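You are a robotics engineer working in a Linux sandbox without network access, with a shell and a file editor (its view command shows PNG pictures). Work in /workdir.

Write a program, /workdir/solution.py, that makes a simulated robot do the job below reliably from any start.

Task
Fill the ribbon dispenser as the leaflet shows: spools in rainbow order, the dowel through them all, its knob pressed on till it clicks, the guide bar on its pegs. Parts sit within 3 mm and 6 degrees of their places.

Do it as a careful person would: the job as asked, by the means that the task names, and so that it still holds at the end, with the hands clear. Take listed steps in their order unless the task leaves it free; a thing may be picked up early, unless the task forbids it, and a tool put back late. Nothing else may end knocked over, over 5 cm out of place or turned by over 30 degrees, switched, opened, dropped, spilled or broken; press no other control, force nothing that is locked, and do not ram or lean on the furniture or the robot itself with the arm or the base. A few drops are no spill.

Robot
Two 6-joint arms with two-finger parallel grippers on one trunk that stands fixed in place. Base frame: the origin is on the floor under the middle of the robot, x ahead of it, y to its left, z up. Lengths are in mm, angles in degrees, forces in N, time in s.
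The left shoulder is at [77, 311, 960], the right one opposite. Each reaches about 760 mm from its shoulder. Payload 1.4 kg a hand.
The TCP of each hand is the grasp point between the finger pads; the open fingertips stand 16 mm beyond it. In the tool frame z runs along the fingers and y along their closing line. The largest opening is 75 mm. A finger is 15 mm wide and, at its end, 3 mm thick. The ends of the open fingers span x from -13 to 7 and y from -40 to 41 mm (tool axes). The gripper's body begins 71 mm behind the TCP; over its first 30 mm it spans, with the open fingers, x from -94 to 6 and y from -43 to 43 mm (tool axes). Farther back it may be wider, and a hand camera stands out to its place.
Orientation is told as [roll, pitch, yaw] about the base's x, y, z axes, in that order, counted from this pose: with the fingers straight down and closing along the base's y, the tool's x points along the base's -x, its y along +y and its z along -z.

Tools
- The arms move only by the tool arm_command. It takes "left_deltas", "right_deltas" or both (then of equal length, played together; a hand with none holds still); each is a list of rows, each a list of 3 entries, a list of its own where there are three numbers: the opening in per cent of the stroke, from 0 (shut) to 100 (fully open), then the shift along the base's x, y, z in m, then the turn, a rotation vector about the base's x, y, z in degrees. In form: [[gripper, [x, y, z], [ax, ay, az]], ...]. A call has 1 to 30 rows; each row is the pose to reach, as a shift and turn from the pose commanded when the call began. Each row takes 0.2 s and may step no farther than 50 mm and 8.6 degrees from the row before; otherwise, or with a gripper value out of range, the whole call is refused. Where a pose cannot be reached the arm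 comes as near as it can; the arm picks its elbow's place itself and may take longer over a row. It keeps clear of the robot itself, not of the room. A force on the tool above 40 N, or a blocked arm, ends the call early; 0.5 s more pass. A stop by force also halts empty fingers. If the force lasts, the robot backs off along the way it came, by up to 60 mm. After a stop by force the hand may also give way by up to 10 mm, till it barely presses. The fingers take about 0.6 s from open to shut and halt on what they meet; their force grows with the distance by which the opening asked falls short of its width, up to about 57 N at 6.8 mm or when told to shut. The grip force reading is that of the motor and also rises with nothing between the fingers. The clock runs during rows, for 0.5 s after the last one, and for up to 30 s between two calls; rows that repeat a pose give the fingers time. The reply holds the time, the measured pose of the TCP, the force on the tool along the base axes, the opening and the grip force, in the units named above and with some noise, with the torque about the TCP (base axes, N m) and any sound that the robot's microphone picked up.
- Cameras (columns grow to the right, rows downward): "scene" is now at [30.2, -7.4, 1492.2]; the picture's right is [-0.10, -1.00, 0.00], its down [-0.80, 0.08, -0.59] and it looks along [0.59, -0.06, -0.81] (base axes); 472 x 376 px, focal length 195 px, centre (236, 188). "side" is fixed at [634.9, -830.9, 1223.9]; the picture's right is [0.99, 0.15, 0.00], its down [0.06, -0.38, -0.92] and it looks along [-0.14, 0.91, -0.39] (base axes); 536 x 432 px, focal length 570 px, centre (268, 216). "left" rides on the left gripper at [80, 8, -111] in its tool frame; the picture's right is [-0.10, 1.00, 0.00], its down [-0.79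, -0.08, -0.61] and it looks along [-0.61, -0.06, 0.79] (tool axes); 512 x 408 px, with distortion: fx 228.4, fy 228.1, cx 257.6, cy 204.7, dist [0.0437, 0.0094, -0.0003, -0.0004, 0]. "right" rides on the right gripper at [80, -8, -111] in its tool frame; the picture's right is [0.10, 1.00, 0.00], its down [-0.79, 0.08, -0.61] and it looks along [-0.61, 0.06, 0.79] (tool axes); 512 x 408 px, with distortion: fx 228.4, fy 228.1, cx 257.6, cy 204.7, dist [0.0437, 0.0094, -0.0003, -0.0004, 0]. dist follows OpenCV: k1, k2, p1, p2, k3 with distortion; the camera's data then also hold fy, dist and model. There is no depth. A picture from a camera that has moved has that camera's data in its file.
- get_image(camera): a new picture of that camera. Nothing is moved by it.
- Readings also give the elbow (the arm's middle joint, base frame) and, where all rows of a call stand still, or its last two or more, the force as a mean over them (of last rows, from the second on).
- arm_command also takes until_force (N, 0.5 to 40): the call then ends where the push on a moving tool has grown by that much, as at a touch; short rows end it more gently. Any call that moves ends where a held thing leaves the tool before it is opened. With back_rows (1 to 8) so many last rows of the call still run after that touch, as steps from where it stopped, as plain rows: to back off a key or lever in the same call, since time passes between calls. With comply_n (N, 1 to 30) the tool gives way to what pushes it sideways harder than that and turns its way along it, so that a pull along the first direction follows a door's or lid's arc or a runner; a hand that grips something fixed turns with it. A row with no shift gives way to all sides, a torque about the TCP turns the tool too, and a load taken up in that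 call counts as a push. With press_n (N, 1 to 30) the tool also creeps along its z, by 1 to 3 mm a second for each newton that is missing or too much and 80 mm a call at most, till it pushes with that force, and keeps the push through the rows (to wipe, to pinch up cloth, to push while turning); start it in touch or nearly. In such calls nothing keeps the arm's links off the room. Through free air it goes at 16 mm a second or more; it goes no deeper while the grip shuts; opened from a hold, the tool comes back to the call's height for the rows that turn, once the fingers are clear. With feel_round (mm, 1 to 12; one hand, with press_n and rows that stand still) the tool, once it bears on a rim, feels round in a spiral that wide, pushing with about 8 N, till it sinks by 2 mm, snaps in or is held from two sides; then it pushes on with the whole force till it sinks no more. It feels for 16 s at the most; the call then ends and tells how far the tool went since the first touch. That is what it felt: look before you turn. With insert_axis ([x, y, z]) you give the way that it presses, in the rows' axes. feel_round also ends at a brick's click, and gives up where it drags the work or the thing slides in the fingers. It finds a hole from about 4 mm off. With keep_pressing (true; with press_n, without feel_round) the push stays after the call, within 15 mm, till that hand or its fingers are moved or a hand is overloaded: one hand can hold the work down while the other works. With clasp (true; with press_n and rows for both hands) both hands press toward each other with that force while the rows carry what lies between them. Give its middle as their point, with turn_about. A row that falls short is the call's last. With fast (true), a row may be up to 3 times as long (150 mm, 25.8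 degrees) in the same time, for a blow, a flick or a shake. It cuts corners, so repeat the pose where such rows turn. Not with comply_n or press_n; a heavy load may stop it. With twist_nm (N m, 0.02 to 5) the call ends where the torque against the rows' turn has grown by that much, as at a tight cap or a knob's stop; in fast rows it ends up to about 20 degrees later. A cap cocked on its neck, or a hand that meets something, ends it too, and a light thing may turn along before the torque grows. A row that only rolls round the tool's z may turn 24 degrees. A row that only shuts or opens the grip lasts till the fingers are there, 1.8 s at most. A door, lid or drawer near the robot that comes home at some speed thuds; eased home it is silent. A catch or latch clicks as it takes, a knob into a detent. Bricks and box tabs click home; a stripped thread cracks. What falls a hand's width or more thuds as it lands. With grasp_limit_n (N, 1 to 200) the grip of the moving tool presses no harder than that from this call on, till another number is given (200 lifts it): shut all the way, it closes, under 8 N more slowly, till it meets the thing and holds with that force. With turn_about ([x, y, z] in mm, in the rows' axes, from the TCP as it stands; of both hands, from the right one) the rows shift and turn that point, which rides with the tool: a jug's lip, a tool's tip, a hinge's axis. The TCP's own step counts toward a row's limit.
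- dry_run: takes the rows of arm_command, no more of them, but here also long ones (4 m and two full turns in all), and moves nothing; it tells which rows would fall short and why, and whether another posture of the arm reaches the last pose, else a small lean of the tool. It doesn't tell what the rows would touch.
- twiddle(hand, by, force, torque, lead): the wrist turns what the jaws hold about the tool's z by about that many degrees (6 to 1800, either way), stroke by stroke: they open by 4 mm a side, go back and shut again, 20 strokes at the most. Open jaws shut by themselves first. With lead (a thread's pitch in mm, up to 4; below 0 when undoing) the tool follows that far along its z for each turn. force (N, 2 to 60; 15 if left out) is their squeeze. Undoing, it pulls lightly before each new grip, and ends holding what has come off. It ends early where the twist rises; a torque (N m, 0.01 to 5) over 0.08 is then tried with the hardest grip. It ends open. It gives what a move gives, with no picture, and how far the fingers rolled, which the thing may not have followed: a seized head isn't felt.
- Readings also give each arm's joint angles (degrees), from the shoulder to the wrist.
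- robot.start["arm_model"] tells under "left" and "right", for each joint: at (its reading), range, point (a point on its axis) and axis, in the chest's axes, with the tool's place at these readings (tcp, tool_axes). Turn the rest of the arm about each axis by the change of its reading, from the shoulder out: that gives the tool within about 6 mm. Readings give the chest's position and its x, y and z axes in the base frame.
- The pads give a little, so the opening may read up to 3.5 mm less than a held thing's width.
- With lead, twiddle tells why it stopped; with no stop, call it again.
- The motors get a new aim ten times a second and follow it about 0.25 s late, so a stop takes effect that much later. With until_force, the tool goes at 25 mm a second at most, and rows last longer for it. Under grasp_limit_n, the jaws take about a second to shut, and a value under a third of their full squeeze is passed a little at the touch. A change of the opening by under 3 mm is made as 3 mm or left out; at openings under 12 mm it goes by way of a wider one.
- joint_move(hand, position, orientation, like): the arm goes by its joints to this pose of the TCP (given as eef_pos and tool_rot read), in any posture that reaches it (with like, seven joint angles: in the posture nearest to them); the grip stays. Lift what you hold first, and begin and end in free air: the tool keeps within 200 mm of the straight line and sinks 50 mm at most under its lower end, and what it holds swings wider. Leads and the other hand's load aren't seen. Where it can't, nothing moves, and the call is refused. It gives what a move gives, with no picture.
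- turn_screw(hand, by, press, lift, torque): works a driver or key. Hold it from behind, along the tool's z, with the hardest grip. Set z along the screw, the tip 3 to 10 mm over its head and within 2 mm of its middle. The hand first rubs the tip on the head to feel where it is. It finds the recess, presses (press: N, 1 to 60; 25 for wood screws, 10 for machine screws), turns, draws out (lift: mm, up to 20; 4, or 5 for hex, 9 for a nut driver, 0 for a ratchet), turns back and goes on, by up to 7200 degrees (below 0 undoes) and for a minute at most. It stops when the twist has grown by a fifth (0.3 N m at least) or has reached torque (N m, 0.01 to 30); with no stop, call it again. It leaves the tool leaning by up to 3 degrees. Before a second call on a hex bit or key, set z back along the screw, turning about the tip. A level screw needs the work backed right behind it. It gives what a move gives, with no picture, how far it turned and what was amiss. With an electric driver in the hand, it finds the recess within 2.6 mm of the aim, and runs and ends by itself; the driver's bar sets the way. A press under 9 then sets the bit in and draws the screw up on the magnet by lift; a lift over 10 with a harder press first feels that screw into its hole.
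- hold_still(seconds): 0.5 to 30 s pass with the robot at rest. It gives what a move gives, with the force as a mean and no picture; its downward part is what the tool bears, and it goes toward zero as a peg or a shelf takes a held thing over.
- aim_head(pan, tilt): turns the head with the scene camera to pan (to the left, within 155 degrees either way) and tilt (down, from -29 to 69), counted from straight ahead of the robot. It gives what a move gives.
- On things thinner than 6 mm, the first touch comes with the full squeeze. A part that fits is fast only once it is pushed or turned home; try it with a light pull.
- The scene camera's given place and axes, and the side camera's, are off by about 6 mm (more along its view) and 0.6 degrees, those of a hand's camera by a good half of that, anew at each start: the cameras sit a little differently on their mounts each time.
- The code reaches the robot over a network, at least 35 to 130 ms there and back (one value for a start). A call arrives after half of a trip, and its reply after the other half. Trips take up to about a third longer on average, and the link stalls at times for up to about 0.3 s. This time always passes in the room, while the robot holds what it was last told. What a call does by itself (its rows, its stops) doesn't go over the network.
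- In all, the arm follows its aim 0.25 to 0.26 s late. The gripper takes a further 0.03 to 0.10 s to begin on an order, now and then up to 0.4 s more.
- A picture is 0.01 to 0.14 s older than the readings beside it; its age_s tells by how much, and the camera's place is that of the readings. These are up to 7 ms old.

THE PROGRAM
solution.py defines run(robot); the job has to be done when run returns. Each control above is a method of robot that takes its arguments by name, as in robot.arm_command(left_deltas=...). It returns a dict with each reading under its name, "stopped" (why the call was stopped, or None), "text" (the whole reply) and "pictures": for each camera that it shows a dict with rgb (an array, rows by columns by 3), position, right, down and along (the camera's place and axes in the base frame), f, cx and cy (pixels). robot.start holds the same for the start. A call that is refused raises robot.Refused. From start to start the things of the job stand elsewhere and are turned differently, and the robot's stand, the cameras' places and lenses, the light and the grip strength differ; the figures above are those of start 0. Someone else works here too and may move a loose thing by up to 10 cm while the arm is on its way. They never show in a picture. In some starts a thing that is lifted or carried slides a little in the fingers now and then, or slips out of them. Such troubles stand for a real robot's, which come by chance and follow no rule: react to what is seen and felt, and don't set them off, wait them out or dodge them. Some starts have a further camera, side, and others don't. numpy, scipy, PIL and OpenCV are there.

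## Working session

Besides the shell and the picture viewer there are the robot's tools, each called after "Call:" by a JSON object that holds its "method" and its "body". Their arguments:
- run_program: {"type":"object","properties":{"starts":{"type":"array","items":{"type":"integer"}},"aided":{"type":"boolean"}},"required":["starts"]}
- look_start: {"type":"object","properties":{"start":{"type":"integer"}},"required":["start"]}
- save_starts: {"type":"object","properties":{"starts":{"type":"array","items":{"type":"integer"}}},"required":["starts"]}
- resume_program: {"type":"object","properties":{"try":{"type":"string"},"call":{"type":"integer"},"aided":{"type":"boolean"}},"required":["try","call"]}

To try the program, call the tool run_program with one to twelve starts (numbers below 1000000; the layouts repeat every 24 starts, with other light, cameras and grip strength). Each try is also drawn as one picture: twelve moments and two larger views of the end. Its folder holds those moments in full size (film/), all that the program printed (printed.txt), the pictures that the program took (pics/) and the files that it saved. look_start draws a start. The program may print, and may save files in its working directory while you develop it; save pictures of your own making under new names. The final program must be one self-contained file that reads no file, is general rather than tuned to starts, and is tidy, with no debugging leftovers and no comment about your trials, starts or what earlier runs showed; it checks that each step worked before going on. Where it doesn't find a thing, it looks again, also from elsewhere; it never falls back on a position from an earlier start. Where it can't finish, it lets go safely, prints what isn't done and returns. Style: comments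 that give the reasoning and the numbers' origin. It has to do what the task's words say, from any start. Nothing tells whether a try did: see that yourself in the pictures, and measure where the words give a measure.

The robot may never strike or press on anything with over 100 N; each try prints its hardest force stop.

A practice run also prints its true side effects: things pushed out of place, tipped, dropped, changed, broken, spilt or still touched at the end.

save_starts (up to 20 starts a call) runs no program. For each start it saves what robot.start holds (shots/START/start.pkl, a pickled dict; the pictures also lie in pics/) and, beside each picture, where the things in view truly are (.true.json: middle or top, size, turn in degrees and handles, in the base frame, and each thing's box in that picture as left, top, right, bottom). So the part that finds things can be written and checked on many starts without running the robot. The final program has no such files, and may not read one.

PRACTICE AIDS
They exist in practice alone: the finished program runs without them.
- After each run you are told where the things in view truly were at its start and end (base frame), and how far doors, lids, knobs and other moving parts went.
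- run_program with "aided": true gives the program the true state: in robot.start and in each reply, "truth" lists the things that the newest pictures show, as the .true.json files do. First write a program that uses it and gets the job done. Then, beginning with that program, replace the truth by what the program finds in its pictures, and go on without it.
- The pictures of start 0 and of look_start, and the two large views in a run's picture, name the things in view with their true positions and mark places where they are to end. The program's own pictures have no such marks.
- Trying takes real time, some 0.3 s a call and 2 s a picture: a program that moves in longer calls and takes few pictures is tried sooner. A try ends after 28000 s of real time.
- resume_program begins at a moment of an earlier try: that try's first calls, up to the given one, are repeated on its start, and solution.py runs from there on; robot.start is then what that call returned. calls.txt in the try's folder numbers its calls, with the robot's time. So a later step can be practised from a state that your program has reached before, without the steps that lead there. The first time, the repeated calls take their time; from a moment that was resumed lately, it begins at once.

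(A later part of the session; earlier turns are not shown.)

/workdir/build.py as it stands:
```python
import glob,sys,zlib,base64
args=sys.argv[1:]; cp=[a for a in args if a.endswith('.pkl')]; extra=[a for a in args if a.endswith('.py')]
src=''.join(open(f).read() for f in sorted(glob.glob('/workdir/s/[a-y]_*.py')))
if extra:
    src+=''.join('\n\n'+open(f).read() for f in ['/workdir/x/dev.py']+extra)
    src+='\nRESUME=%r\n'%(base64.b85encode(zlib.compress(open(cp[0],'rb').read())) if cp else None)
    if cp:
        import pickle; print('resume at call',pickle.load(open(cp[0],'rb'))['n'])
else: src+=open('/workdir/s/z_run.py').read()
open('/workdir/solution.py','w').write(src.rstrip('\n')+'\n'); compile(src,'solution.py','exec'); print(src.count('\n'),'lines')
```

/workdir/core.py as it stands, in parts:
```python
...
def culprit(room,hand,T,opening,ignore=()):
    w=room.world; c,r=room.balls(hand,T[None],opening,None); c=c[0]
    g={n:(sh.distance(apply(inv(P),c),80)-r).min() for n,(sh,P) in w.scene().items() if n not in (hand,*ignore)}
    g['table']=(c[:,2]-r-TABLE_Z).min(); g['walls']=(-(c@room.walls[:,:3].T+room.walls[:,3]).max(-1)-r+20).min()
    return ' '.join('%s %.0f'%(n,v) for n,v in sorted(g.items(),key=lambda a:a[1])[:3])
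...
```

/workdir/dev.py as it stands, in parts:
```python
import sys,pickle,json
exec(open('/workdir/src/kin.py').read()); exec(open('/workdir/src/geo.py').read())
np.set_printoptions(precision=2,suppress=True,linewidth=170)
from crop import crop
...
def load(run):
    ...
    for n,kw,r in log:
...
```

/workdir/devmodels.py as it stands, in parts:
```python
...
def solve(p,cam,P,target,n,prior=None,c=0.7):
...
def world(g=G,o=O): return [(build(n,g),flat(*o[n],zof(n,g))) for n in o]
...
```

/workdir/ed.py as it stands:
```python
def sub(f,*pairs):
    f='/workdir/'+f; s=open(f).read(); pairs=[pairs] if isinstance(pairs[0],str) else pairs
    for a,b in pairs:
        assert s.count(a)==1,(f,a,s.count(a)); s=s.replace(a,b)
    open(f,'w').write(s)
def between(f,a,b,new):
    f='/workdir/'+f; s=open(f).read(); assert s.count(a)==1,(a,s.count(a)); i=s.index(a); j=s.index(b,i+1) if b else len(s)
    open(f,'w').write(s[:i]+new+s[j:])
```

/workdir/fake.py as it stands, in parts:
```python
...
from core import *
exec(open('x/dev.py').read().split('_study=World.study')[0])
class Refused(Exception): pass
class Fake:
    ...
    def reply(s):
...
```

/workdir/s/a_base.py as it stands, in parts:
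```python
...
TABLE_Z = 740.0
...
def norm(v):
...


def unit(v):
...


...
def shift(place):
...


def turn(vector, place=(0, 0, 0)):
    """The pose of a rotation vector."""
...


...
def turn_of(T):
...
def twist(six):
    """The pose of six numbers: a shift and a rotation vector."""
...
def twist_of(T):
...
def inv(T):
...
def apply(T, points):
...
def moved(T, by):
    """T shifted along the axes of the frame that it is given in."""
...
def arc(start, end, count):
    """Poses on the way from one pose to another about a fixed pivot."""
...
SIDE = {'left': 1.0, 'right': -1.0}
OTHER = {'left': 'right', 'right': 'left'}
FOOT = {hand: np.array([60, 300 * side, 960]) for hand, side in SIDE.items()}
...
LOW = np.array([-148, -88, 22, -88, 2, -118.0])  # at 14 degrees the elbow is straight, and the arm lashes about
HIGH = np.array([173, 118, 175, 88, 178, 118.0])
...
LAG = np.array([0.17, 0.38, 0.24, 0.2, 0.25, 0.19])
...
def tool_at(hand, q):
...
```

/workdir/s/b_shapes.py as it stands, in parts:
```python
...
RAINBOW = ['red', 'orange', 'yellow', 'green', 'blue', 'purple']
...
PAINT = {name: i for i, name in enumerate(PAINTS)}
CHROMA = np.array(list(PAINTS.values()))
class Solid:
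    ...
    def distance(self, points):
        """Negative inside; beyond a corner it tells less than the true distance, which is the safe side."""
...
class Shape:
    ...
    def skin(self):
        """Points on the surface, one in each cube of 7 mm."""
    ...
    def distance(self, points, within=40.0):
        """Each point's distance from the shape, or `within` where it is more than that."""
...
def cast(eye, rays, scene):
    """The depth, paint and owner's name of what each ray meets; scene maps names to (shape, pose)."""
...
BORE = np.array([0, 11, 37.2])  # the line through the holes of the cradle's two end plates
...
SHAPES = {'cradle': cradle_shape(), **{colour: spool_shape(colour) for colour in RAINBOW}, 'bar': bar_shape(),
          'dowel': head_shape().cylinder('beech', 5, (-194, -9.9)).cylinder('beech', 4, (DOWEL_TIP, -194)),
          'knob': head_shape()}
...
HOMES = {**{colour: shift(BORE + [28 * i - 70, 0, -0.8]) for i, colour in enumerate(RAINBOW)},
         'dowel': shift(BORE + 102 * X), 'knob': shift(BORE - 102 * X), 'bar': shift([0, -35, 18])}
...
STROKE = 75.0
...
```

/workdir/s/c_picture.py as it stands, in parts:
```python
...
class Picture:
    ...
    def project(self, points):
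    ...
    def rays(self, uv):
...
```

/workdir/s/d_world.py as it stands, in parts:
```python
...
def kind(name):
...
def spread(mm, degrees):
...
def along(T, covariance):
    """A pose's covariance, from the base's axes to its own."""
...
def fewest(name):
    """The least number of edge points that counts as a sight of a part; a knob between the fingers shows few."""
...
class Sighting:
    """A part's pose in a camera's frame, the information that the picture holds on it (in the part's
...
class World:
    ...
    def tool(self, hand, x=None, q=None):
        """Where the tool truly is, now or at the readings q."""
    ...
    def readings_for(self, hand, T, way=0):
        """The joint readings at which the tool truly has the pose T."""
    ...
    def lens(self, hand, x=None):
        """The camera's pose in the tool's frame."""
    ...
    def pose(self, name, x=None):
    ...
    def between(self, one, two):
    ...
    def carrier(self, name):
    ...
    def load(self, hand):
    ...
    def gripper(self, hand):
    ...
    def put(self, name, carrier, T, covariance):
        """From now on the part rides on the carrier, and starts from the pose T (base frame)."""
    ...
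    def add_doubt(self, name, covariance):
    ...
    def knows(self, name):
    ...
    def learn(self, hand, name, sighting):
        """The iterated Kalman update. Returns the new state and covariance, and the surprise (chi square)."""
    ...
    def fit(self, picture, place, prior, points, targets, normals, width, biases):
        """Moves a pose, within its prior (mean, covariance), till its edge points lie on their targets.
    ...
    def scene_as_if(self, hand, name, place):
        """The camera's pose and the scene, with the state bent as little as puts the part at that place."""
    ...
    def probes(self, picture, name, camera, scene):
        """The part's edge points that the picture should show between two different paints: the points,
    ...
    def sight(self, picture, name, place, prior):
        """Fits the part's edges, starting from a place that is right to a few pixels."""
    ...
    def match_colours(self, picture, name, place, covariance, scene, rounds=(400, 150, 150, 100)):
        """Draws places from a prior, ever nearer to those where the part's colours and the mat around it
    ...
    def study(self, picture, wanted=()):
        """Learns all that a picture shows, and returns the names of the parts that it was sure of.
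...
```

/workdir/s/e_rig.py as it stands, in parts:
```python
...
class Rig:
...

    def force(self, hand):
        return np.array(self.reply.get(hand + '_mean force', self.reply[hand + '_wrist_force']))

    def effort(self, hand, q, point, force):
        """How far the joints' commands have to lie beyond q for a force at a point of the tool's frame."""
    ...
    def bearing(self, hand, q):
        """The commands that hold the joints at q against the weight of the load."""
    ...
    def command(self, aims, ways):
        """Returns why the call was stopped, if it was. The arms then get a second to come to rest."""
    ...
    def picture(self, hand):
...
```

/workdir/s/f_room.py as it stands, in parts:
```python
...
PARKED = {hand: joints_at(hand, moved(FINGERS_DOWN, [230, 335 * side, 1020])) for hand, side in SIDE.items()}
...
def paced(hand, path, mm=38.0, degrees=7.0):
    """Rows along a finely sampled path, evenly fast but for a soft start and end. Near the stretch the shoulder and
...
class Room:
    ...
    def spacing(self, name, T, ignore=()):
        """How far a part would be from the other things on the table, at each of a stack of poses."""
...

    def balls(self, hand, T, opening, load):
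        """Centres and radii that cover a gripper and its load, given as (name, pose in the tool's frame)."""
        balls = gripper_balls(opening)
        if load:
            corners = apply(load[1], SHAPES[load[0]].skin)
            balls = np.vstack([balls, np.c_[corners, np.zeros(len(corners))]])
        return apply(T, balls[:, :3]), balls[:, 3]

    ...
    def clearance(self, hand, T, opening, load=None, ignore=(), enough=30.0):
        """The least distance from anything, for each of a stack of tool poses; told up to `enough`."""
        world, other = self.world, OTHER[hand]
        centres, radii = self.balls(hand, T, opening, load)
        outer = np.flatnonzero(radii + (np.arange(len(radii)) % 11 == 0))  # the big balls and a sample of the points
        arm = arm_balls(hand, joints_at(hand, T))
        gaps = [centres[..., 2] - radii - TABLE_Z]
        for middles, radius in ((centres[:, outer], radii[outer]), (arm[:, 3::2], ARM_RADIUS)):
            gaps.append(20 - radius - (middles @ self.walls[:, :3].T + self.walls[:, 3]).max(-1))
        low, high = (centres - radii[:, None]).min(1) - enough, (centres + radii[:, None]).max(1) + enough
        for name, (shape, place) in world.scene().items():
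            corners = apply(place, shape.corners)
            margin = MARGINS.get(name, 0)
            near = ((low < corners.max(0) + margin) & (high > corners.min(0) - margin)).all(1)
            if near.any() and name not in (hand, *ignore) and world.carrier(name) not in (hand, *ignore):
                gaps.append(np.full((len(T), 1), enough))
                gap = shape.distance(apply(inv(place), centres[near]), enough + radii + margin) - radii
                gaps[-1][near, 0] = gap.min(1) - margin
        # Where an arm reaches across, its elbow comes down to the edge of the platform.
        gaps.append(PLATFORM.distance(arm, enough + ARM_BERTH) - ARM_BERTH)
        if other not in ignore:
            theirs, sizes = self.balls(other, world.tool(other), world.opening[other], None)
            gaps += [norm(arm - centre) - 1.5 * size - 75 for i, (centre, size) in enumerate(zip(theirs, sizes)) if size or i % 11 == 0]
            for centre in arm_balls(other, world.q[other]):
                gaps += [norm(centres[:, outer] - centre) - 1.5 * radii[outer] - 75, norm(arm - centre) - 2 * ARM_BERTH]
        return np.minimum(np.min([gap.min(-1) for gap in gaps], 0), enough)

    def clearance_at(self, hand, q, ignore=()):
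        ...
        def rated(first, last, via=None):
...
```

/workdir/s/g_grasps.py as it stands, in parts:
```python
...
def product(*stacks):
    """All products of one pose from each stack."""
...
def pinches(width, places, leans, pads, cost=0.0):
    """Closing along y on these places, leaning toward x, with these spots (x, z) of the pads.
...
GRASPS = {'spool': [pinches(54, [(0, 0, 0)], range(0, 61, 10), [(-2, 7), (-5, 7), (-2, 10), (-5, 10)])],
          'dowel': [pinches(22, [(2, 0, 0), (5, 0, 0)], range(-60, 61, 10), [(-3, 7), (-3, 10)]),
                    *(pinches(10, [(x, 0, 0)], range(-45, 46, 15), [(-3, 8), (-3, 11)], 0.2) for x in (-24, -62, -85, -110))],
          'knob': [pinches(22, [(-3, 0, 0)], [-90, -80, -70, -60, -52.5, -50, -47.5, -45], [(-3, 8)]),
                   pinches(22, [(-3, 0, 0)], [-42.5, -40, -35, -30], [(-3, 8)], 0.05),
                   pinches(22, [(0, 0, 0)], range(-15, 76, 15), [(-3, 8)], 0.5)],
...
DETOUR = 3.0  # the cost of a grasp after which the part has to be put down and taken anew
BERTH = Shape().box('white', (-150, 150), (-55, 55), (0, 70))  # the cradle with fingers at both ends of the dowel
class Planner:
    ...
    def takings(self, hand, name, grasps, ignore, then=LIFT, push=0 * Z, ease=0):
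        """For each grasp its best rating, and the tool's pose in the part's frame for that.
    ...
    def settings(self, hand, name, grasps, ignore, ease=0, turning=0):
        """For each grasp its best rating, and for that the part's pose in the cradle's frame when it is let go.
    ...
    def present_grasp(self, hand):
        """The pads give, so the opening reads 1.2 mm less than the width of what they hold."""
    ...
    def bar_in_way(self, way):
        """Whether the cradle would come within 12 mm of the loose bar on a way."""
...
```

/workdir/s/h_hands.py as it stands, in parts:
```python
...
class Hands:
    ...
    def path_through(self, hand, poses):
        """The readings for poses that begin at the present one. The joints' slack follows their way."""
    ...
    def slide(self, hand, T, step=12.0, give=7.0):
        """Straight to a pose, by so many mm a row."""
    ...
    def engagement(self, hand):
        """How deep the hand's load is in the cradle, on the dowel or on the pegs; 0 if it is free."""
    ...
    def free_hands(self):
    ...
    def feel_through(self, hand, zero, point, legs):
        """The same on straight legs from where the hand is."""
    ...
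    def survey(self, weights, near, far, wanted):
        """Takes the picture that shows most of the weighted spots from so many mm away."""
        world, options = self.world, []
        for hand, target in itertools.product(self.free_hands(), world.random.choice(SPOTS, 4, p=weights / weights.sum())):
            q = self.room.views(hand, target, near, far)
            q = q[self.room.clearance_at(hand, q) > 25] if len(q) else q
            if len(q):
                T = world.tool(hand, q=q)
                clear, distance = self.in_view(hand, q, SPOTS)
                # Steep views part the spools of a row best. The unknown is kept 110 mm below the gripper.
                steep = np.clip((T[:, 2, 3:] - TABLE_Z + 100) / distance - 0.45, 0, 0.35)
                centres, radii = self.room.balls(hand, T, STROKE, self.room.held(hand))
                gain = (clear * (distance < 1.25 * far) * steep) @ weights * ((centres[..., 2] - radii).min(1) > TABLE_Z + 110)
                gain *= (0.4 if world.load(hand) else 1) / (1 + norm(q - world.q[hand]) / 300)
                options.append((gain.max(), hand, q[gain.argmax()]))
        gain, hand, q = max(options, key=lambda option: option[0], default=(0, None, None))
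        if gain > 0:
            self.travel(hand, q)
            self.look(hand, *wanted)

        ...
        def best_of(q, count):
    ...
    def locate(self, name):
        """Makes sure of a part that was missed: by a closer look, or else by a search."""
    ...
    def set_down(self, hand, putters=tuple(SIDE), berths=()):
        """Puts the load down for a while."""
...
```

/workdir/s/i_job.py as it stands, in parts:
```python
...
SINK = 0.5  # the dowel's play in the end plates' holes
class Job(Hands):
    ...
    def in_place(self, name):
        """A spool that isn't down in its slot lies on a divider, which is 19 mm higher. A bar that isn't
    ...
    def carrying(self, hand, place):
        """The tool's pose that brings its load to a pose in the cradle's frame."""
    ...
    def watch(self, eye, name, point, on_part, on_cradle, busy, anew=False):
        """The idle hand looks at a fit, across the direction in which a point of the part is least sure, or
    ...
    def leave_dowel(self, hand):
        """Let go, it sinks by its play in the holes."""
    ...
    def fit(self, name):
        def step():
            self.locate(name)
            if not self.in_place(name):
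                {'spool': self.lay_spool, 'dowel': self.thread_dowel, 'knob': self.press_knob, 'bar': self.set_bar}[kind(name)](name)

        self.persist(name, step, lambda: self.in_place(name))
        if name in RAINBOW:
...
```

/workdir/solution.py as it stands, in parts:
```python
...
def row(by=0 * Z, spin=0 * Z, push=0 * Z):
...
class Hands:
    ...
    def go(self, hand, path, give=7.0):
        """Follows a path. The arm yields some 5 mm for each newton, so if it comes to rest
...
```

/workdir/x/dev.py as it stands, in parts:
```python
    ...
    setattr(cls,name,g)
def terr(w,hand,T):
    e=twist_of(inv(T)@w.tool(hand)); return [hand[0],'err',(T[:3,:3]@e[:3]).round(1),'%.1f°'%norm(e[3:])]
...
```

```bash
cd /workdir && cat > /tmp/wrap.txt <<'E'
@a:119
LENS = {hand: turn(5.6 * side * Z, [80.3, 8 * side, -111.1]) @ turn(-37.75 * Y) @ turn(90 * Z)
        for hand, side in SIDE.items()}
@b:218:2
FINGER_OUTLINE = np.array([[-44.2, 0, -40], [-31.6, 0, -20], [-19.3, 0, 0], [-10.3, 0, 10], [-7, 0.3, 15.6],
                           [2, 1.2, 18.3], [6.5, 1.7, 10], [6.5, 3.2, 0], [6.5, 7.7, -20], [6.5, 19.7, -46]])
@b:242
    balls += itertools.product([5], (-42, 42), (-72, -100), [5])
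    balls += itertools.product([-92], range(-42, 43, 21), (-58, -79, -100), [5])
@c:42
        self.matrix = np.diag([data['f'], data.get('fy', data['f']), 1.0])
        self.matrix[:2, 2] = data['cx'] - 0.5, data['cy'] - 0.5
@c:51
        bent = np.stack([x * grow + 2 * p1 * x * y + p2 * (r2 + 2 * x * x),
                         y * grow + p1 * (r2 + 2 * y * y) + 2 * p2 * x * y], -1)
@c:100
        brighter = 1.0 * (before == PAINT['hole']) - (after == PAINT['hole'])
        change = np.c_[CHROMA[after] - CHROMA[before], 0.07 * brighter]
@d:6
        'spool': [((0, 0, 0), 34, 0.7, 0.7, range(0, 180, 30)), ((0, 0, 0), 29, 4, 3, range(0, 180, 30)),
                  ((0, 90, 0), 11.1, 2, 3, [0])],
@d:9
        'knob': [((0, 90, 0), 10, 0.3, 0.2, [0]), ((0, -90, 0), 10, 0.3, 0.2, [0]),
                 ((0, 0, 0), 11, 0.5, 0.2, range(0, 360, 45))]}
@d:10
# The knob's lies in finer steps; the first, on its hole, is how it is delivered.
KNOB_LIES = turn(np.array([90 * Y, -90 * Y, *np.outer(range(0, 360, 20), Z)]))
@d:12:2
MARKS = {'cradle': ('white', 1200, 22000), 'bar': ('pink', 600, 7000), 'dowel': ('teal', 120, 900),
         'knob': ('teal', 120, 900), **{colour: (colour, 250, 3500) for colour in RAINBOW}}
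@d:71
        offset, sag, slack, hang, drift = (x[..., self.at[hand, name]]
                                           for name in ('offset', 'sag', 'slack', 'hang', 'drift'))
@d:147
            between_pads = spread([mm, mm / 20, mm], [degrees / 20, degrees, degrees / 20])
            self.add_doubt(name, along(self.parts[name][1], between_pads))
@d:200
        floor = floor + np.outer(ray, ray) * (0.2 * far / size) ** 2
        capped = np.linalg.inv(np.eye(6) + sighting.information @ floor)
@d:221
            offs = [((picture.project(apply(place, points + step)) - targets) * normals).sum(1)
                    for step in (0, *0.01 * np.eye(3))]
@d:226
            explained = (shared @ rows).T @ np.linalg.solve(shared @ biases + np.eye(len(shared)), shared)
            weighted = rows.T * weight - explained
@d:230
            force = pull + stiffness @ twist_of(inv(mean) @ place)
            place = place @ twist(-np.linalg.solve(information + stiffness, force))
@d:258
        falls_away = np.trunc(np.clip((depth[2] - depth[1]) / 4, -1, 1))
        outward = np.where(owner[1] != owner[2], np.where(owner[1] == name, 1, -1), falls_away)
@d:264
            camera, scene = self.scene_as_if(picture.hand, name, place)
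            points, directions, before, after, outward = self.probes(picture, name, camera, scene)
@d:274:2
                targets = uv + offset[:, None] * normal
                place, information, pull, offs = self.fit(
                    picture, place, prior, points[found], targets[found], normal[found], reach / 3, biases[found])
@d:288
        things = {key: entry for key, entry in scene.items() if key not in SIDE}
        depth, paint, owner = cast(camera[:3, 3], rays @ camera[:3, :3].T, things)
@d:290
        brush = np.ones((2 * int(4 / pitch) + 3,) * 2)
        near = cv2.dilate(own.reshape(uv.shape[:2]).astype(np.uint8), brush).ravel() > 0
@d:296
        mixed, squares = (cv2.GaussianBlur(values, (0, 0), max(1.1 / pitch, 0.5)).reshape(-1, 2)
                          for values in (crisp, crisp ** 2))
@d:299:2
        groups = [np.flatnonzero(group) for group in groups if group.sum() > 3]
        picked = np.concatenate([self.random.choice(group, int(np.clip(250 * len(group) / near.sum(), 10, 70)))
                                 for group in groups])
@d:304:2
            parents = best[self.random.integers(len(best), size=count)]
            draws = np.vstack([best, parents + width * self.random.normal(size=(count, 6))])
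            pixels = picture.project(apply(place @ twist(draws @ root.T), points))
            misfit = picture.misfit(pixels, mixed[picked], room[picked]).mean(1)
@d:329
        scatter = picture.project(apply(place @ draws, corners)) - picture.project(apply(place, corners))
        if np.median(norm(scatter)) > 2.5:
@d:369
            true_area = area * (far / picture.matrix[0, 0]) ** 2 * sight[2] ** 3
            if not (0 < far < 650 and ray[2] < -0.35 and least < true_area < most):
@d:380:2
                near = {key: entry for key, entry in others.items()
                        if norm(entry[1][:3, 3] - where) < 90 and key != 'knob'}
                group = {key: (shape, inv(T) @ place)
                         for key, (shape, place) in world.scene().items() if key not in others}
@d:384
                aside = (np.eye(3) - np.outer(ray, ray)) / {'cradle': 25, 'bar': 20, 'spool': 9}.get(kind(name), 3) ** 2
                told = np.block([[aside, 0 * spin], [0 * spin, spin]])
@d:389
                    place, misfit = self.match_colours(
                        picture, name, inv(camera) @ T, along(T, doubt), {**near, **scene}, (80, 40))
@d:404
            enough = sighting.count >= {'knob': 14, 'spool': 25}.get(kind(name), 50)
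            if enough and misfit < 0.33 and sighting.share > 0.6 and sighting.share + 0.4 - misfit > score:
@d:443:2
            targets, no_bias = uv + offset[:, None] * normal, np.zeros((found.sum(), 1))
            place, information, pull, offs = self.fit(
                picture, place, prior, points[found], targets[found], normal[found], reach / 3, no_bias)
@d:447
            sighting = Sighting(place, information / 4, pull / 4, 1, len(offs))
            self.x, self.P, _ = self.learn(picture.hand, picture.hand, sighting)
@d:455
        aloft = shift(2000 * Z)  # well above the table, which cast() always sees
        seen = cast(apply(aloft, lens[:3, 3]), picture.rays(uv) @ lens[:3, :3].T, {hand: (self.gripper(hand), aloft)})[2]
@d:457:2
        inner, outer = (change(gripper, np.ones((size, size))) for change, size in ((cv2.erode, 3), (cv2.dilate, 9)))
        inner, outer = (mask.repeat(3, 0).repeat(3, 1)[:picture.size[1], :picture.size[0]] > 0 for mask in (inner, outer))
@d:473
            matters = name in wanted or self.carrier(name) in SIDE
            if matters and sighting.count >= fewest(name) and sighting.share < 0.7:
@d:485
            sought = name in wanted or self.misses[name] or name not in self.parts
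            if sought and name not in seen and self.carrier(name) not in SIDE:
@e:42
        ways = itertools.accumulate(steps, lambda way, step: np.clip(way + step, -1, 1), initial=self.world.way[hand])
        return np.array(list(ways)[1:])
@e:50
            opening = 100 * self.grip[hand] / STROKE
            rows[hand + '_deltas'] = [[opening, a.tolist(), b.tolist()] for a, b in zip(shifts, spins)]
@e:96:2
        swings = np.outer([0.8, -0.7, 0.6, -0.5, 0.45, -0.4, 0.35, -0.3, 0.2, -0.1, 0, 0], [0.6, 0.8, -1.2, 1, 0.8, 0.8])
        return self.command({hand: tool_at(hand, self.bearing(hand, q) + swings)}, {hand: np.zeros(6)})
@e:105
            commands = self.bearing(hand, path) + LAG * way + self.effort(hand, path, point, forces)
            aims[hand], ways[hand] = tool_at(hand, commands), way[-1]
@f:15
    return np.stack([apply(moves[..., link, :, :], FOOT[hand] + [x, 0, z])
                     for link, x, heights in levels for z in heights], -2)
@f:47
        more = [(points[:, None] + radius * ring + up * Z).reshape(-1, 3) for radius, up in ((low, -20), (high, 70))]
@f:80:2
        return np.min([shape.distance(apply(inv(place), points), 80).min(-1)
                       for key, (shape, place) in self.world.scene().items()
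                       if key not in own and self.world.carrier(key) not in own], 0)
@f:117
            gaps += [norm(arm - centre) - 1.5 * size - 75
                     for i, (centre, size) in enumerate(zip(theirs, sizes)) if size or i % 11 == 0]
@f:133
            inward = unit(FOOT[hand] - T[:3, 3]) * [by / 3, by / 3, 0]
            return np.clip(world.readings_for(hand, moved(T, by * Z + inward)), LOW, HIGH)
@f:152
                change = world.random.normal(0, world.random.choice([4, 10, 25]), (3, 6))
                change *= world.random.random((3, 1)) < 0.6
@g:5
    stacks = [np.reshape(stack, (-1, 4, 4)) for stack in stacks]
    return functools.reduce(lambda a, b: (a[:, None] @ b).reshape(-1, 4, 4), stacks)
@g:31
                    *(pinches(10, [(x, 0, 0)], range(-45, 46, 15), [(-3, 8), (-3, 11)], 0.2)
                      for x in (-24, -62, -85, -110))],
@g:144
            gaps = [8 + BERTH.distance(apply(inv(berth) @ T, SHAPES[name].skin[::4])).min(1) for berth in berths]
            gap = np.min([room.spacing(name, T), *gaps], 0)
@g:160
                worth = min(ratings[i], max(again, -2 * DETOUR)) - costs[i]
                if worth > value:
                    best, value = places[i], worth
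@g:176
                cost = 0.06 + 0.0006 * (norm((T - cradle)[:3, 3]) + abs(degrees)) + 0.08 * self.bar_in_way(way)
                swings.append((cost, T))
@g:185
                    knob = planner.settings(hand, 'knob', GRASPS['knob'][0], [OTHER[hand], *ignore])[0].max()
                    rating = min(rating, 0.23, knob)
@g:194
        if not world.knows('bar'):
            return False
        return SHAPES['cradle'].distance(apply(inv(way) @ world.pose('bar'), SHAPES['bar'].skin)).min() < 12
@h:4
SPOTS = np.array([(x, y, TABLE_Z + 20.0) for x in range(0, 800, 30) for y in range(-600, 900, 30)
                  if x > 170 or abs(y) > 450])
@h:135
        legs = [(count, row(end, push=push)) for count, end in zip([4, 6, 1, 6, 1, 6], ends)]
        self.feel_through(hand, touching, point, legs + [(3, row(push=push))])
@h:146
        poised, landed = row(-4 * ahead - 3.5 * drag, tilt), row(-3.5 * drag, tilt, push)
        caught = row(ahead + 4 * drag, tilt, push + drag)
@h:148
        legs = [(5, poised), (4, landed), (1, landed), (9, caught), (2, caught), (7, straight)]
        self.feel_through(hand, touching, point, legs)
@h:205
        targets = world.random.choice(SPOTS, 4, p=weights / weights.sum())
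        for hand, target in itertools.product(self.free_hands(), targets):
@h:214
                high = (centres[..., 2] - radii).min(1) > TABLE_Z + 110
                gain = (clear * (distance < 1.25 * far) * steep) @ weights * high
@h:237
            ends = np.cumsum([len(group) for group in groups[:-1]], dtype=int)
            shares = [group.mean(1) for group in np.split(clear, ends, 1)]
@h:245
                    lacks = [np.maximum(24 - room.clearance_at(hand, q[some]), 0) for room in rooms]
                    rated[some] = worth[some] - 0.1 * sum(lacks)
@h:249
        views = self.room.views(hand, points.mean(0), near - 30, near + 170)
        q, worth = best_of(np.vstack([world.q[hand], PARKED[hand], views]), 8)
@h:319
            poses = np.array([goal(back) for back in (0, 20, 50)])
            return self.room.clearance(hand, poses, opening, None, [name], 6.0).min()
@h:352
        covariance = lever @ spread([1.5, 0.3, 1.5], [0.6, 2, 0.6]) @ lever.T
        world.put(name, hand, world.tool(hand) @ place, along(place, covariance))
@i:33
        name, grasp = self.world.load(hand), self.planner.present_grasp(hand)
        ratings, seats = self.planner.settings(hand, name, grasp, [OTHER[hand]], 2, turning)
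@i:45:2
            if self.world.load(hand) in (None, but):
                continue
            if self.world.load(hand) == 'dowel' and self.engagement(hand) > 120:
                self.leave_dowel(hand)
            else:
                self.set_down(hand)
@i:91
            cameras = [eye, OTHER[eye]] if worth < 0.3 else [eye]
            seen = [self.study(self.rig.picture(hand), ('cradle', name)) for hand in cameras]
@i:104
        left, right = (min([34] + [side * (wall - slot) for wall in walls if side * (wall - slot) > 0]) for side in (-1, 1))
        aside = (right - left) / 2
@i:127
        drop = (HOMES[name] - world.between('cradle', name))[2, 3]
        world.put(name, 'cradle', moved(world.pose(name), drop * Z), spread(2, 4))
@i:142
                dowel = inv(world.pose('cradle', state)) @ world.pose('dowel', state)
                return shift(-BORE) @ dowel @ shift((x - 102 - out) * X)
@i:196
        nod = [(count, row(before - by * X, tilt * Y, -0.5 * X))
               for count, by, tilt in ((4, 2.5, -1.2), (11, 4, 1.2), (11, 5.5, -1.2), (3, 7, 0))]
@i:206
        stages = (near - 6, near), (125, None), (75, None), (26, None), (far + 5, None), (far - 6, far), (0, None)
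        for to, catch in stages:
@i:219
                    goal = self.carrying(hand, moved(seat, (to or -1) * X))
                    self.slide(hand, goal, min(2 + (before - to) / 8, 8), 15)
@i:226
        place = world.pose('cradle') @ moved(HOMES['dowel'], [out, 0, -SINK])
        world.put('dowel', 'cradle', place, spread([1.5, 0.3, 0.3], 0.15 if out < 9 else 1))
@i:237
                ignore = [] if push else [OTHER[hand]]
                ratings, poses = self.planner.takings(hand, 'dowel', grasps, ignore, then, force, ease)
@i:283
            path = self.path_through(hand, arc(world.pose('cradle'), target, 20) @ held)
            self.go(hand, paced(hand, path, 8, 2.5), 30)
@i:287
            flat = turn(turn_of(T) * Z, [*T[:2, 3], TABLE_Z])
            world.put('cradle', 'table', flat, spread([3, 3, 0.05], [0.02, 0.02, 3]))
@i:347
            on_knob, on_cradle = [12 * X, 7 * X + 11 * seat[2, :3]], [[-102, 11, 41], [-87, 11, 68], [-30, 11, 65]]
            self.watch(other, name, 10 * X, on_knob, on_cradle, [])
@i:374
        rocking = [(2, row(-(3 + i / 2) * Z, (-1) ** i * (1 - i / 10) * np.array([3, 0.7, 0.7]), -1.5 * Z))
                   for i in range(8)]
@i:386:2
            on_bar, on_cradle = [[x, 0, 10] for x in (-80, -50, 50, 80)], [[x, 11, 68] for x in (-87, 0, 87)]
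            self.watch(OTHER[hand], name, holes[0], on_bar, on_cradle, [world.readings_for(hand, goal(0))])
@i:442
                ways = {'spool': self.lay_spool, 'dowel': self.thread_dowel, 'knob': self.press_knob, 'bar': self.set_bar}
                ways[kind(name)](name)
E
python3 - <<'E'
import glob,re,collections
ed=collections.defaultdict(list)
for blk in open('/tmp/wrap.txt').read().split('\n@'):
    head,*lines=blk.lstrip('@').rstrip('\n').split('\n'); p=head.split(':'); ed[p[0]].append((int(p[1]),int(p[2]) if len(p)>2 else 1,lines))
for k,v in ed.items():
    f=glob.glob(f'/workdir/s/{k}_*.py')[0]; L=open(f).read().split('\n')
    for n,c,lines in sorted(v,reverse=True): L[n-1:n-1+c]=lines
    open(f,'w').write('\n'.join(L))
E
awk 'length>120{print FILENAME":"FNR":"$0}' s/*.py; diff -r old/s_022 s | grep '^<' | awk 'length<=122' 
```

```text
s/d_world.py:483:        seen = cast(apply(aloft, lens[:3, 3]), picture.rays(uv) @ lens[:3, :3].T, {hand: (self.gripper(hand), aloft)})[2]
s/d_world.py:486:        inner, outer = (mask.repeat(3, 0).repeat(3, 1)[:picture.size[1], :picture.size[0]] > 0 for mask in (inner, outer))
s/e_rig.py:98:        swings = np.outer([0.8, -0.7, 0.6, -0.5, 0.45, -0.4, 0.35, -0.3, 0.2, -0.1, 0, 0], [0.6, 0.8, -1.2, 1, 0.8, 0.8])
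s/i_job.py:110:        left, right = (min([34] + [side * (wall - slot) for wall in walls if side * (wall - slot) > 0]) for side in (-1, 1))
s/i_job.py:460:                ways = {'spool': self.lay_spool, 'dowel': self.thread_dowel, 'knob': self.press_knob, 'bar': self.set_bar}
<                            [6.5, 1.7, 10], [6.5, 3.2, 0], [6.5, 7.7, -20], [6.5, 19.7, -46]])
<          **{colour: (colour, 250, 3500) for colour in RAINBOW}}
<                                                           normal[found], reach / 3, biases[found])
<                                  for group in groups if group.sum() > 3])
<                                                       normal[found], reach / 3, np.zeros((found.sum(), 1)))
<                         for change, size in ((cv2.erode, 3), (cv2.dilate, 9)))
<         return self.command({hand: tool_at(hand, self.bearing(hand, q) + swings[2:])}, {hand: np.zeros(6)})
<             if self.world.load(hand) not in (None, but):
<                        [world.readings_for(hand, goal(0))])
```

```bash
cd /workdir && cat /tmp/fA.log /tmp/fB.log | grep -v "^dowel \[\|^knob \[\|^bar \[" | paste - - - | cut -c1-220
```

```text
--- layout 1407	The dispenser is filled.	sim 551s real 91s calls 245 wall 130
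--- layout 1315	The dispenser is filled.	sim 499s real 70s calls 221 wall 67
--- layout 208	The dispenser is filled.	sim 531s real 75s calls 238 wall 55
--- layout 710	The dispenser is filled.	sim 533s real 71s calls 236 wall 72
--- layout 507	The dispenser is filled.	sim 538s real 92s calls 243 wall 105
--- layout 207	The dispenser is filled.	sim 618s real 106s calls 284 wall 126
--- layout 1820	The dispenser is filled.	sim 500s real 74s calls 232 wall 80
--- layout 2118	The dispenser is filled.	sim 661s real 129s calls 305 wall 36
--- layout 1814	The dispenser is filled.	sim 496s real 70s calls 231 wall 96
--- layout 218	The dispenser is filled.	sim 597s real 105s calls 275 wall 112
```

```bash
cd /workdir && python3 - <<'E'
from ed import *
sub('s/d_world.py',("""        aloft = shift(2000 * Z)  # well above the table, which cast() always sees
        seen = cast(apply(aloft, lens[:3, 3]), picture.rays(uv) @ lens[:3, :3].T, {hand: (self.gripper(hand), aloft)})[2]
""","""        aloft, rays = shift(2000 * Z), picture.rays(uv) @ lens[:3, :3].T  # aloft, the table is out of the way
        seen = cast(apply(aloft, lens[:3, 3]), rays, {hand: (self.gripper(hand), aloft)})[2]
"""),("""        inner, outer = (mask.repeat(3, 0).repeat(3, 1)[:picture.size[1], :picture.size[0]] > 0 for mask in (inner, outer))
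""","""        inner, outer = (mask.repeat(3, 0).repeat(3, 1)[:picture.size[1], :picture.size[0]] > 0
                        for mask in (inner, outer))
"""))
sub('s/e_rig.py',"""        swings = np.outer([0.8, -0.7, 0.6, -0.5, 0.45, -0.4, 0.35, -0.3, 0.2, -0.1, 0, 0], [0.6, 0.8, -1.2, 1, 0.8, 0.8])
""","""        fading = [0.8, -0.7, 0.6, -0.5, 0.45, -0.4, 0.35, -0.3, 0.2, -0.1, 0, 0]
        swings = np.outer(fading, [0.6, 0.8, -1.2, 1, 0.8, 0.8])
""")
sub('s/i_job.py',("""        left, right = (min([34] + [side * (wall - slot) for wall in walls if side * (wall - slot) > 0]) for side in (-1, 1))
""","""        left, right = (min([34] + [side * (wall - slot) for wall in walls if side * (wall - slot) > 0])
                       for side in (-1, 1))
"""),("""        def step():
            self.locate(name)
            if not self.in_place(name):
                ways = {'spool': self.lay_spool, 'dowel': self.thread_dowel, 'knob': self.press_knob, 'bar': self.set_bar}
                ways[kind(name)](name)
""","""        ways = {'spool': self.lay_spool, 'dowel': self.thread_dowel, 'knob': self.press_knob, 'bar': self.set_bar}

        def step():
            self.locate(name)
            if not self.in_place(name):
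                ways[kind(name)](name)
"""))
sub('s/f_room.py',("def balls(self, hand, T, opening, load):","def balls(self, T, opening, load):"),("self.balls(hand, T, opening, load)","self.balls(T, opening, load)"),("self.balls(other, world.tool(other)","self.balls(world.tool(other)"))
sub('s/h_hands.py',("self.room.balls(hand, T, STROKE","self.room.balls(T, STROKE"),("abs(y) > 450])\n\n\n","abs(y) > 450])\n"))
sub('core.py',"room.balls(hand,T[None]","room.balls(T[None]")
E
grep -n "\.force(" s/*.py; grep -n "balls(hand" s/*.py x/*.py | grep -v arm_balls; awk 'length>120{print FILENAME":"FNR":"$0}' s/*.py; cat x/drop.py; ls x
```

```text
x/collect.py:14:                low=room.balls(hand,w.tool(hand,q=q),75,None); q=q[(low[0][...,2]-low[1]).min(-1)>865]
def experiment(job,robot):
    w=job.world
    try:
        if not RESUME: job.begin()
        if w.carrier('dowel')=='table' and not os.environ.get('DONE'): job.fill(); checkpoint(job,'spools')
        job.close()
    except Failed as why: print(why)
    finally: job.retire()
    job.report()
_fit=Job.fit
def fit(s,n):
    was=s.in_place(n); _fit(s,n)
    if not was and n not in RAINBOW: checkpoint(s,n); print(n,np.round(s.off_home(n),1),'at %.0fs'%STATE['robot'].clock)
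Job.fit=fit

KEYS=[(308.4, 245.0, 1020.5), (266.7, 289.3, 962.9), (299.2, 150.0, 963.5)]
_full=experiment
def state(job,n):
    w=job.world; t=STATE['robot'].truth.get(n,{})
    return n,w.carrier(n),'at',apply(w.pose(n),-98*X*(n=='dowel')).round(0),'x',w.pose(n)[:3,0].round(2),'z',w.pose(n)[:3,2].round(2),'TRUE',t.get('centre'),t.get('yaw'),t.get('size')
def drops(job,robot):
    w=job.world; job.begin(); rng=np.random.default_rng(int(robot.start['left_eef_pos'][0]*10))
    for n,count in (('dowel',1),('knob',4),('yellow',2),('bar',2)):
        try:
            for i in range(count+1):
                job.persist(n,lambda: job.pick(n),lambda: w.carrier(n) in SIDE and job.seating(w.carrier(n))[0]>-np.inf,5)
                hand=w.carrier(n); job.look(hand,n); print('HELD',*state(job,n),'%.0fs'%robot.clock)
                if n=='knob':
                    job.inspect(n,OTHER[hand]); note('SEEN',*state(job,n))
                if i==count: job.set_down(hand); break
                place=job.planner.resting_place(hand,tuple(SIDE),()); job.park(OTHER[hand])
                T=moved(place,rng.uniform(40,80)*Z)@turn(rng.normal(0,20,3)*(n=='knob'))@w.between(n,hand)
                if leeway(w.readings_for(hand,T))<2: T=moved(place,50*Z)@w.between(n,hand)
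                job.come(hand,T); job.rig.set_grip(hand,w.opening[hand]+12); job.rig.set_grip(hand,0)
                try: job.check_grips()
                except Failed as why: note('DROPPED',why)
        except Failed as why: print('TEST',n,why); job.retire()
    job.retire()
def experiment(job,robot):
    (drops if any(norm(np.array(robot.start['left_eef_pos'])-k)<0.25 for k in KEYS) else _full)(job,robot)
_try=World.try_knob; TRIES=[]
def try_knob(w,p,lie):
    r=_try(w,p,lie); TRIES.append(r[1])
    if len(TRIES)==len(KNOB_LIES): note('knob fits',np.round(TRIES,2).tolist()); TRIES.clear()
    return r
World.try_knob=try_knob
traced(Job,'examine_knob',lambda s,r: state(s,'knob'))
all1.py
all2.py
all3.py
collect.py
dev.py
dowel.py
drop.py
hook.py
log.py
push.py
spools.py
```

```bash
cd /workdir && python3 - <<'E'
from ed import *
sub('s/e_rig.py',"""    def force(self, hand):
        return np.array(self.reply.get(hand + '_mean force', self.reply[hand + '_wrist_force']))

""","")
sub('x/dev.py',"def terr(w,hand,T):","Rig.force=lambda s,hand: np.array(s.reply.get(hand+'_mean force',s.reply[hand+'_wrist_force']))\ndef terr(w,hand,T):")
E
sleep 240; cat /tmp/fA.log /tmp/fB.log | grep -v "^dowel \[\|^knob \[\|^bar \[" | tr '\n' ' ' | sed 's/--- /\n/g' | cut -c1-250
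```

```text
layout 1407 The dispenser is filled. sim 551s real 91s calls 245 wall 130 
layout 1315 The dispenser is filled. sim 499s real 70s calls 221 wall 67 
layout 208 The dispenser is filled. sim 531s real 75s calls 238 wall 55 
layout 710 The dispenser is filled. sim 533s real 71s calls 236 wall 72 
layout 507 The dispenser is filled. sim 538s real 92s calls 243 wall 105 
layout 1023 The dispenser is filled. sim 663s real 121s calls 302 wall 35 
layout 723 The dispenser is filled. sim 604s real 106s calls 273 wall 133 
layout 106 The dispenser is filled. sim 504s real 79s calls 228 wall 142 
layout 207 The dispenser is filled. sim 618s real 106s calls 284 wall 126 
layout 1820 The dispenser is filled. sim 500s real 74s calls 232 wall 80 
layout 2118 The dispenser is filled. sim 661s real 129s calls 305 wall 36 
layout 1814 The dispenser is filled. sim 496s real 70s calls 231 wall 96 
layout 218 The dispenser is filled. sim 597s real 105s calls 275 wall 112 
layout 2107 The dispenser is filled. sim 683s real 130s calls 320 wall 68 
layout 1409 The dispenser is filled. sim 528s real 78s calls 239 wall 33 
```

```bash
cd /workdir && export OMP_NUM_THREADS=1 && DONE=5 T=400 python3 fake.py 3 x/all3.py; python3 build.py x/all3.py; cp -r s old/s_023
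```

```text
--- layout 3
dowel [1.1 0. ] at 138s
knob [0. 0.] at 238s
bar [2. 0.] at 299s
The dispenser is filled.
sim 306s real 50s calls 127 wall 101
2653 lines
```

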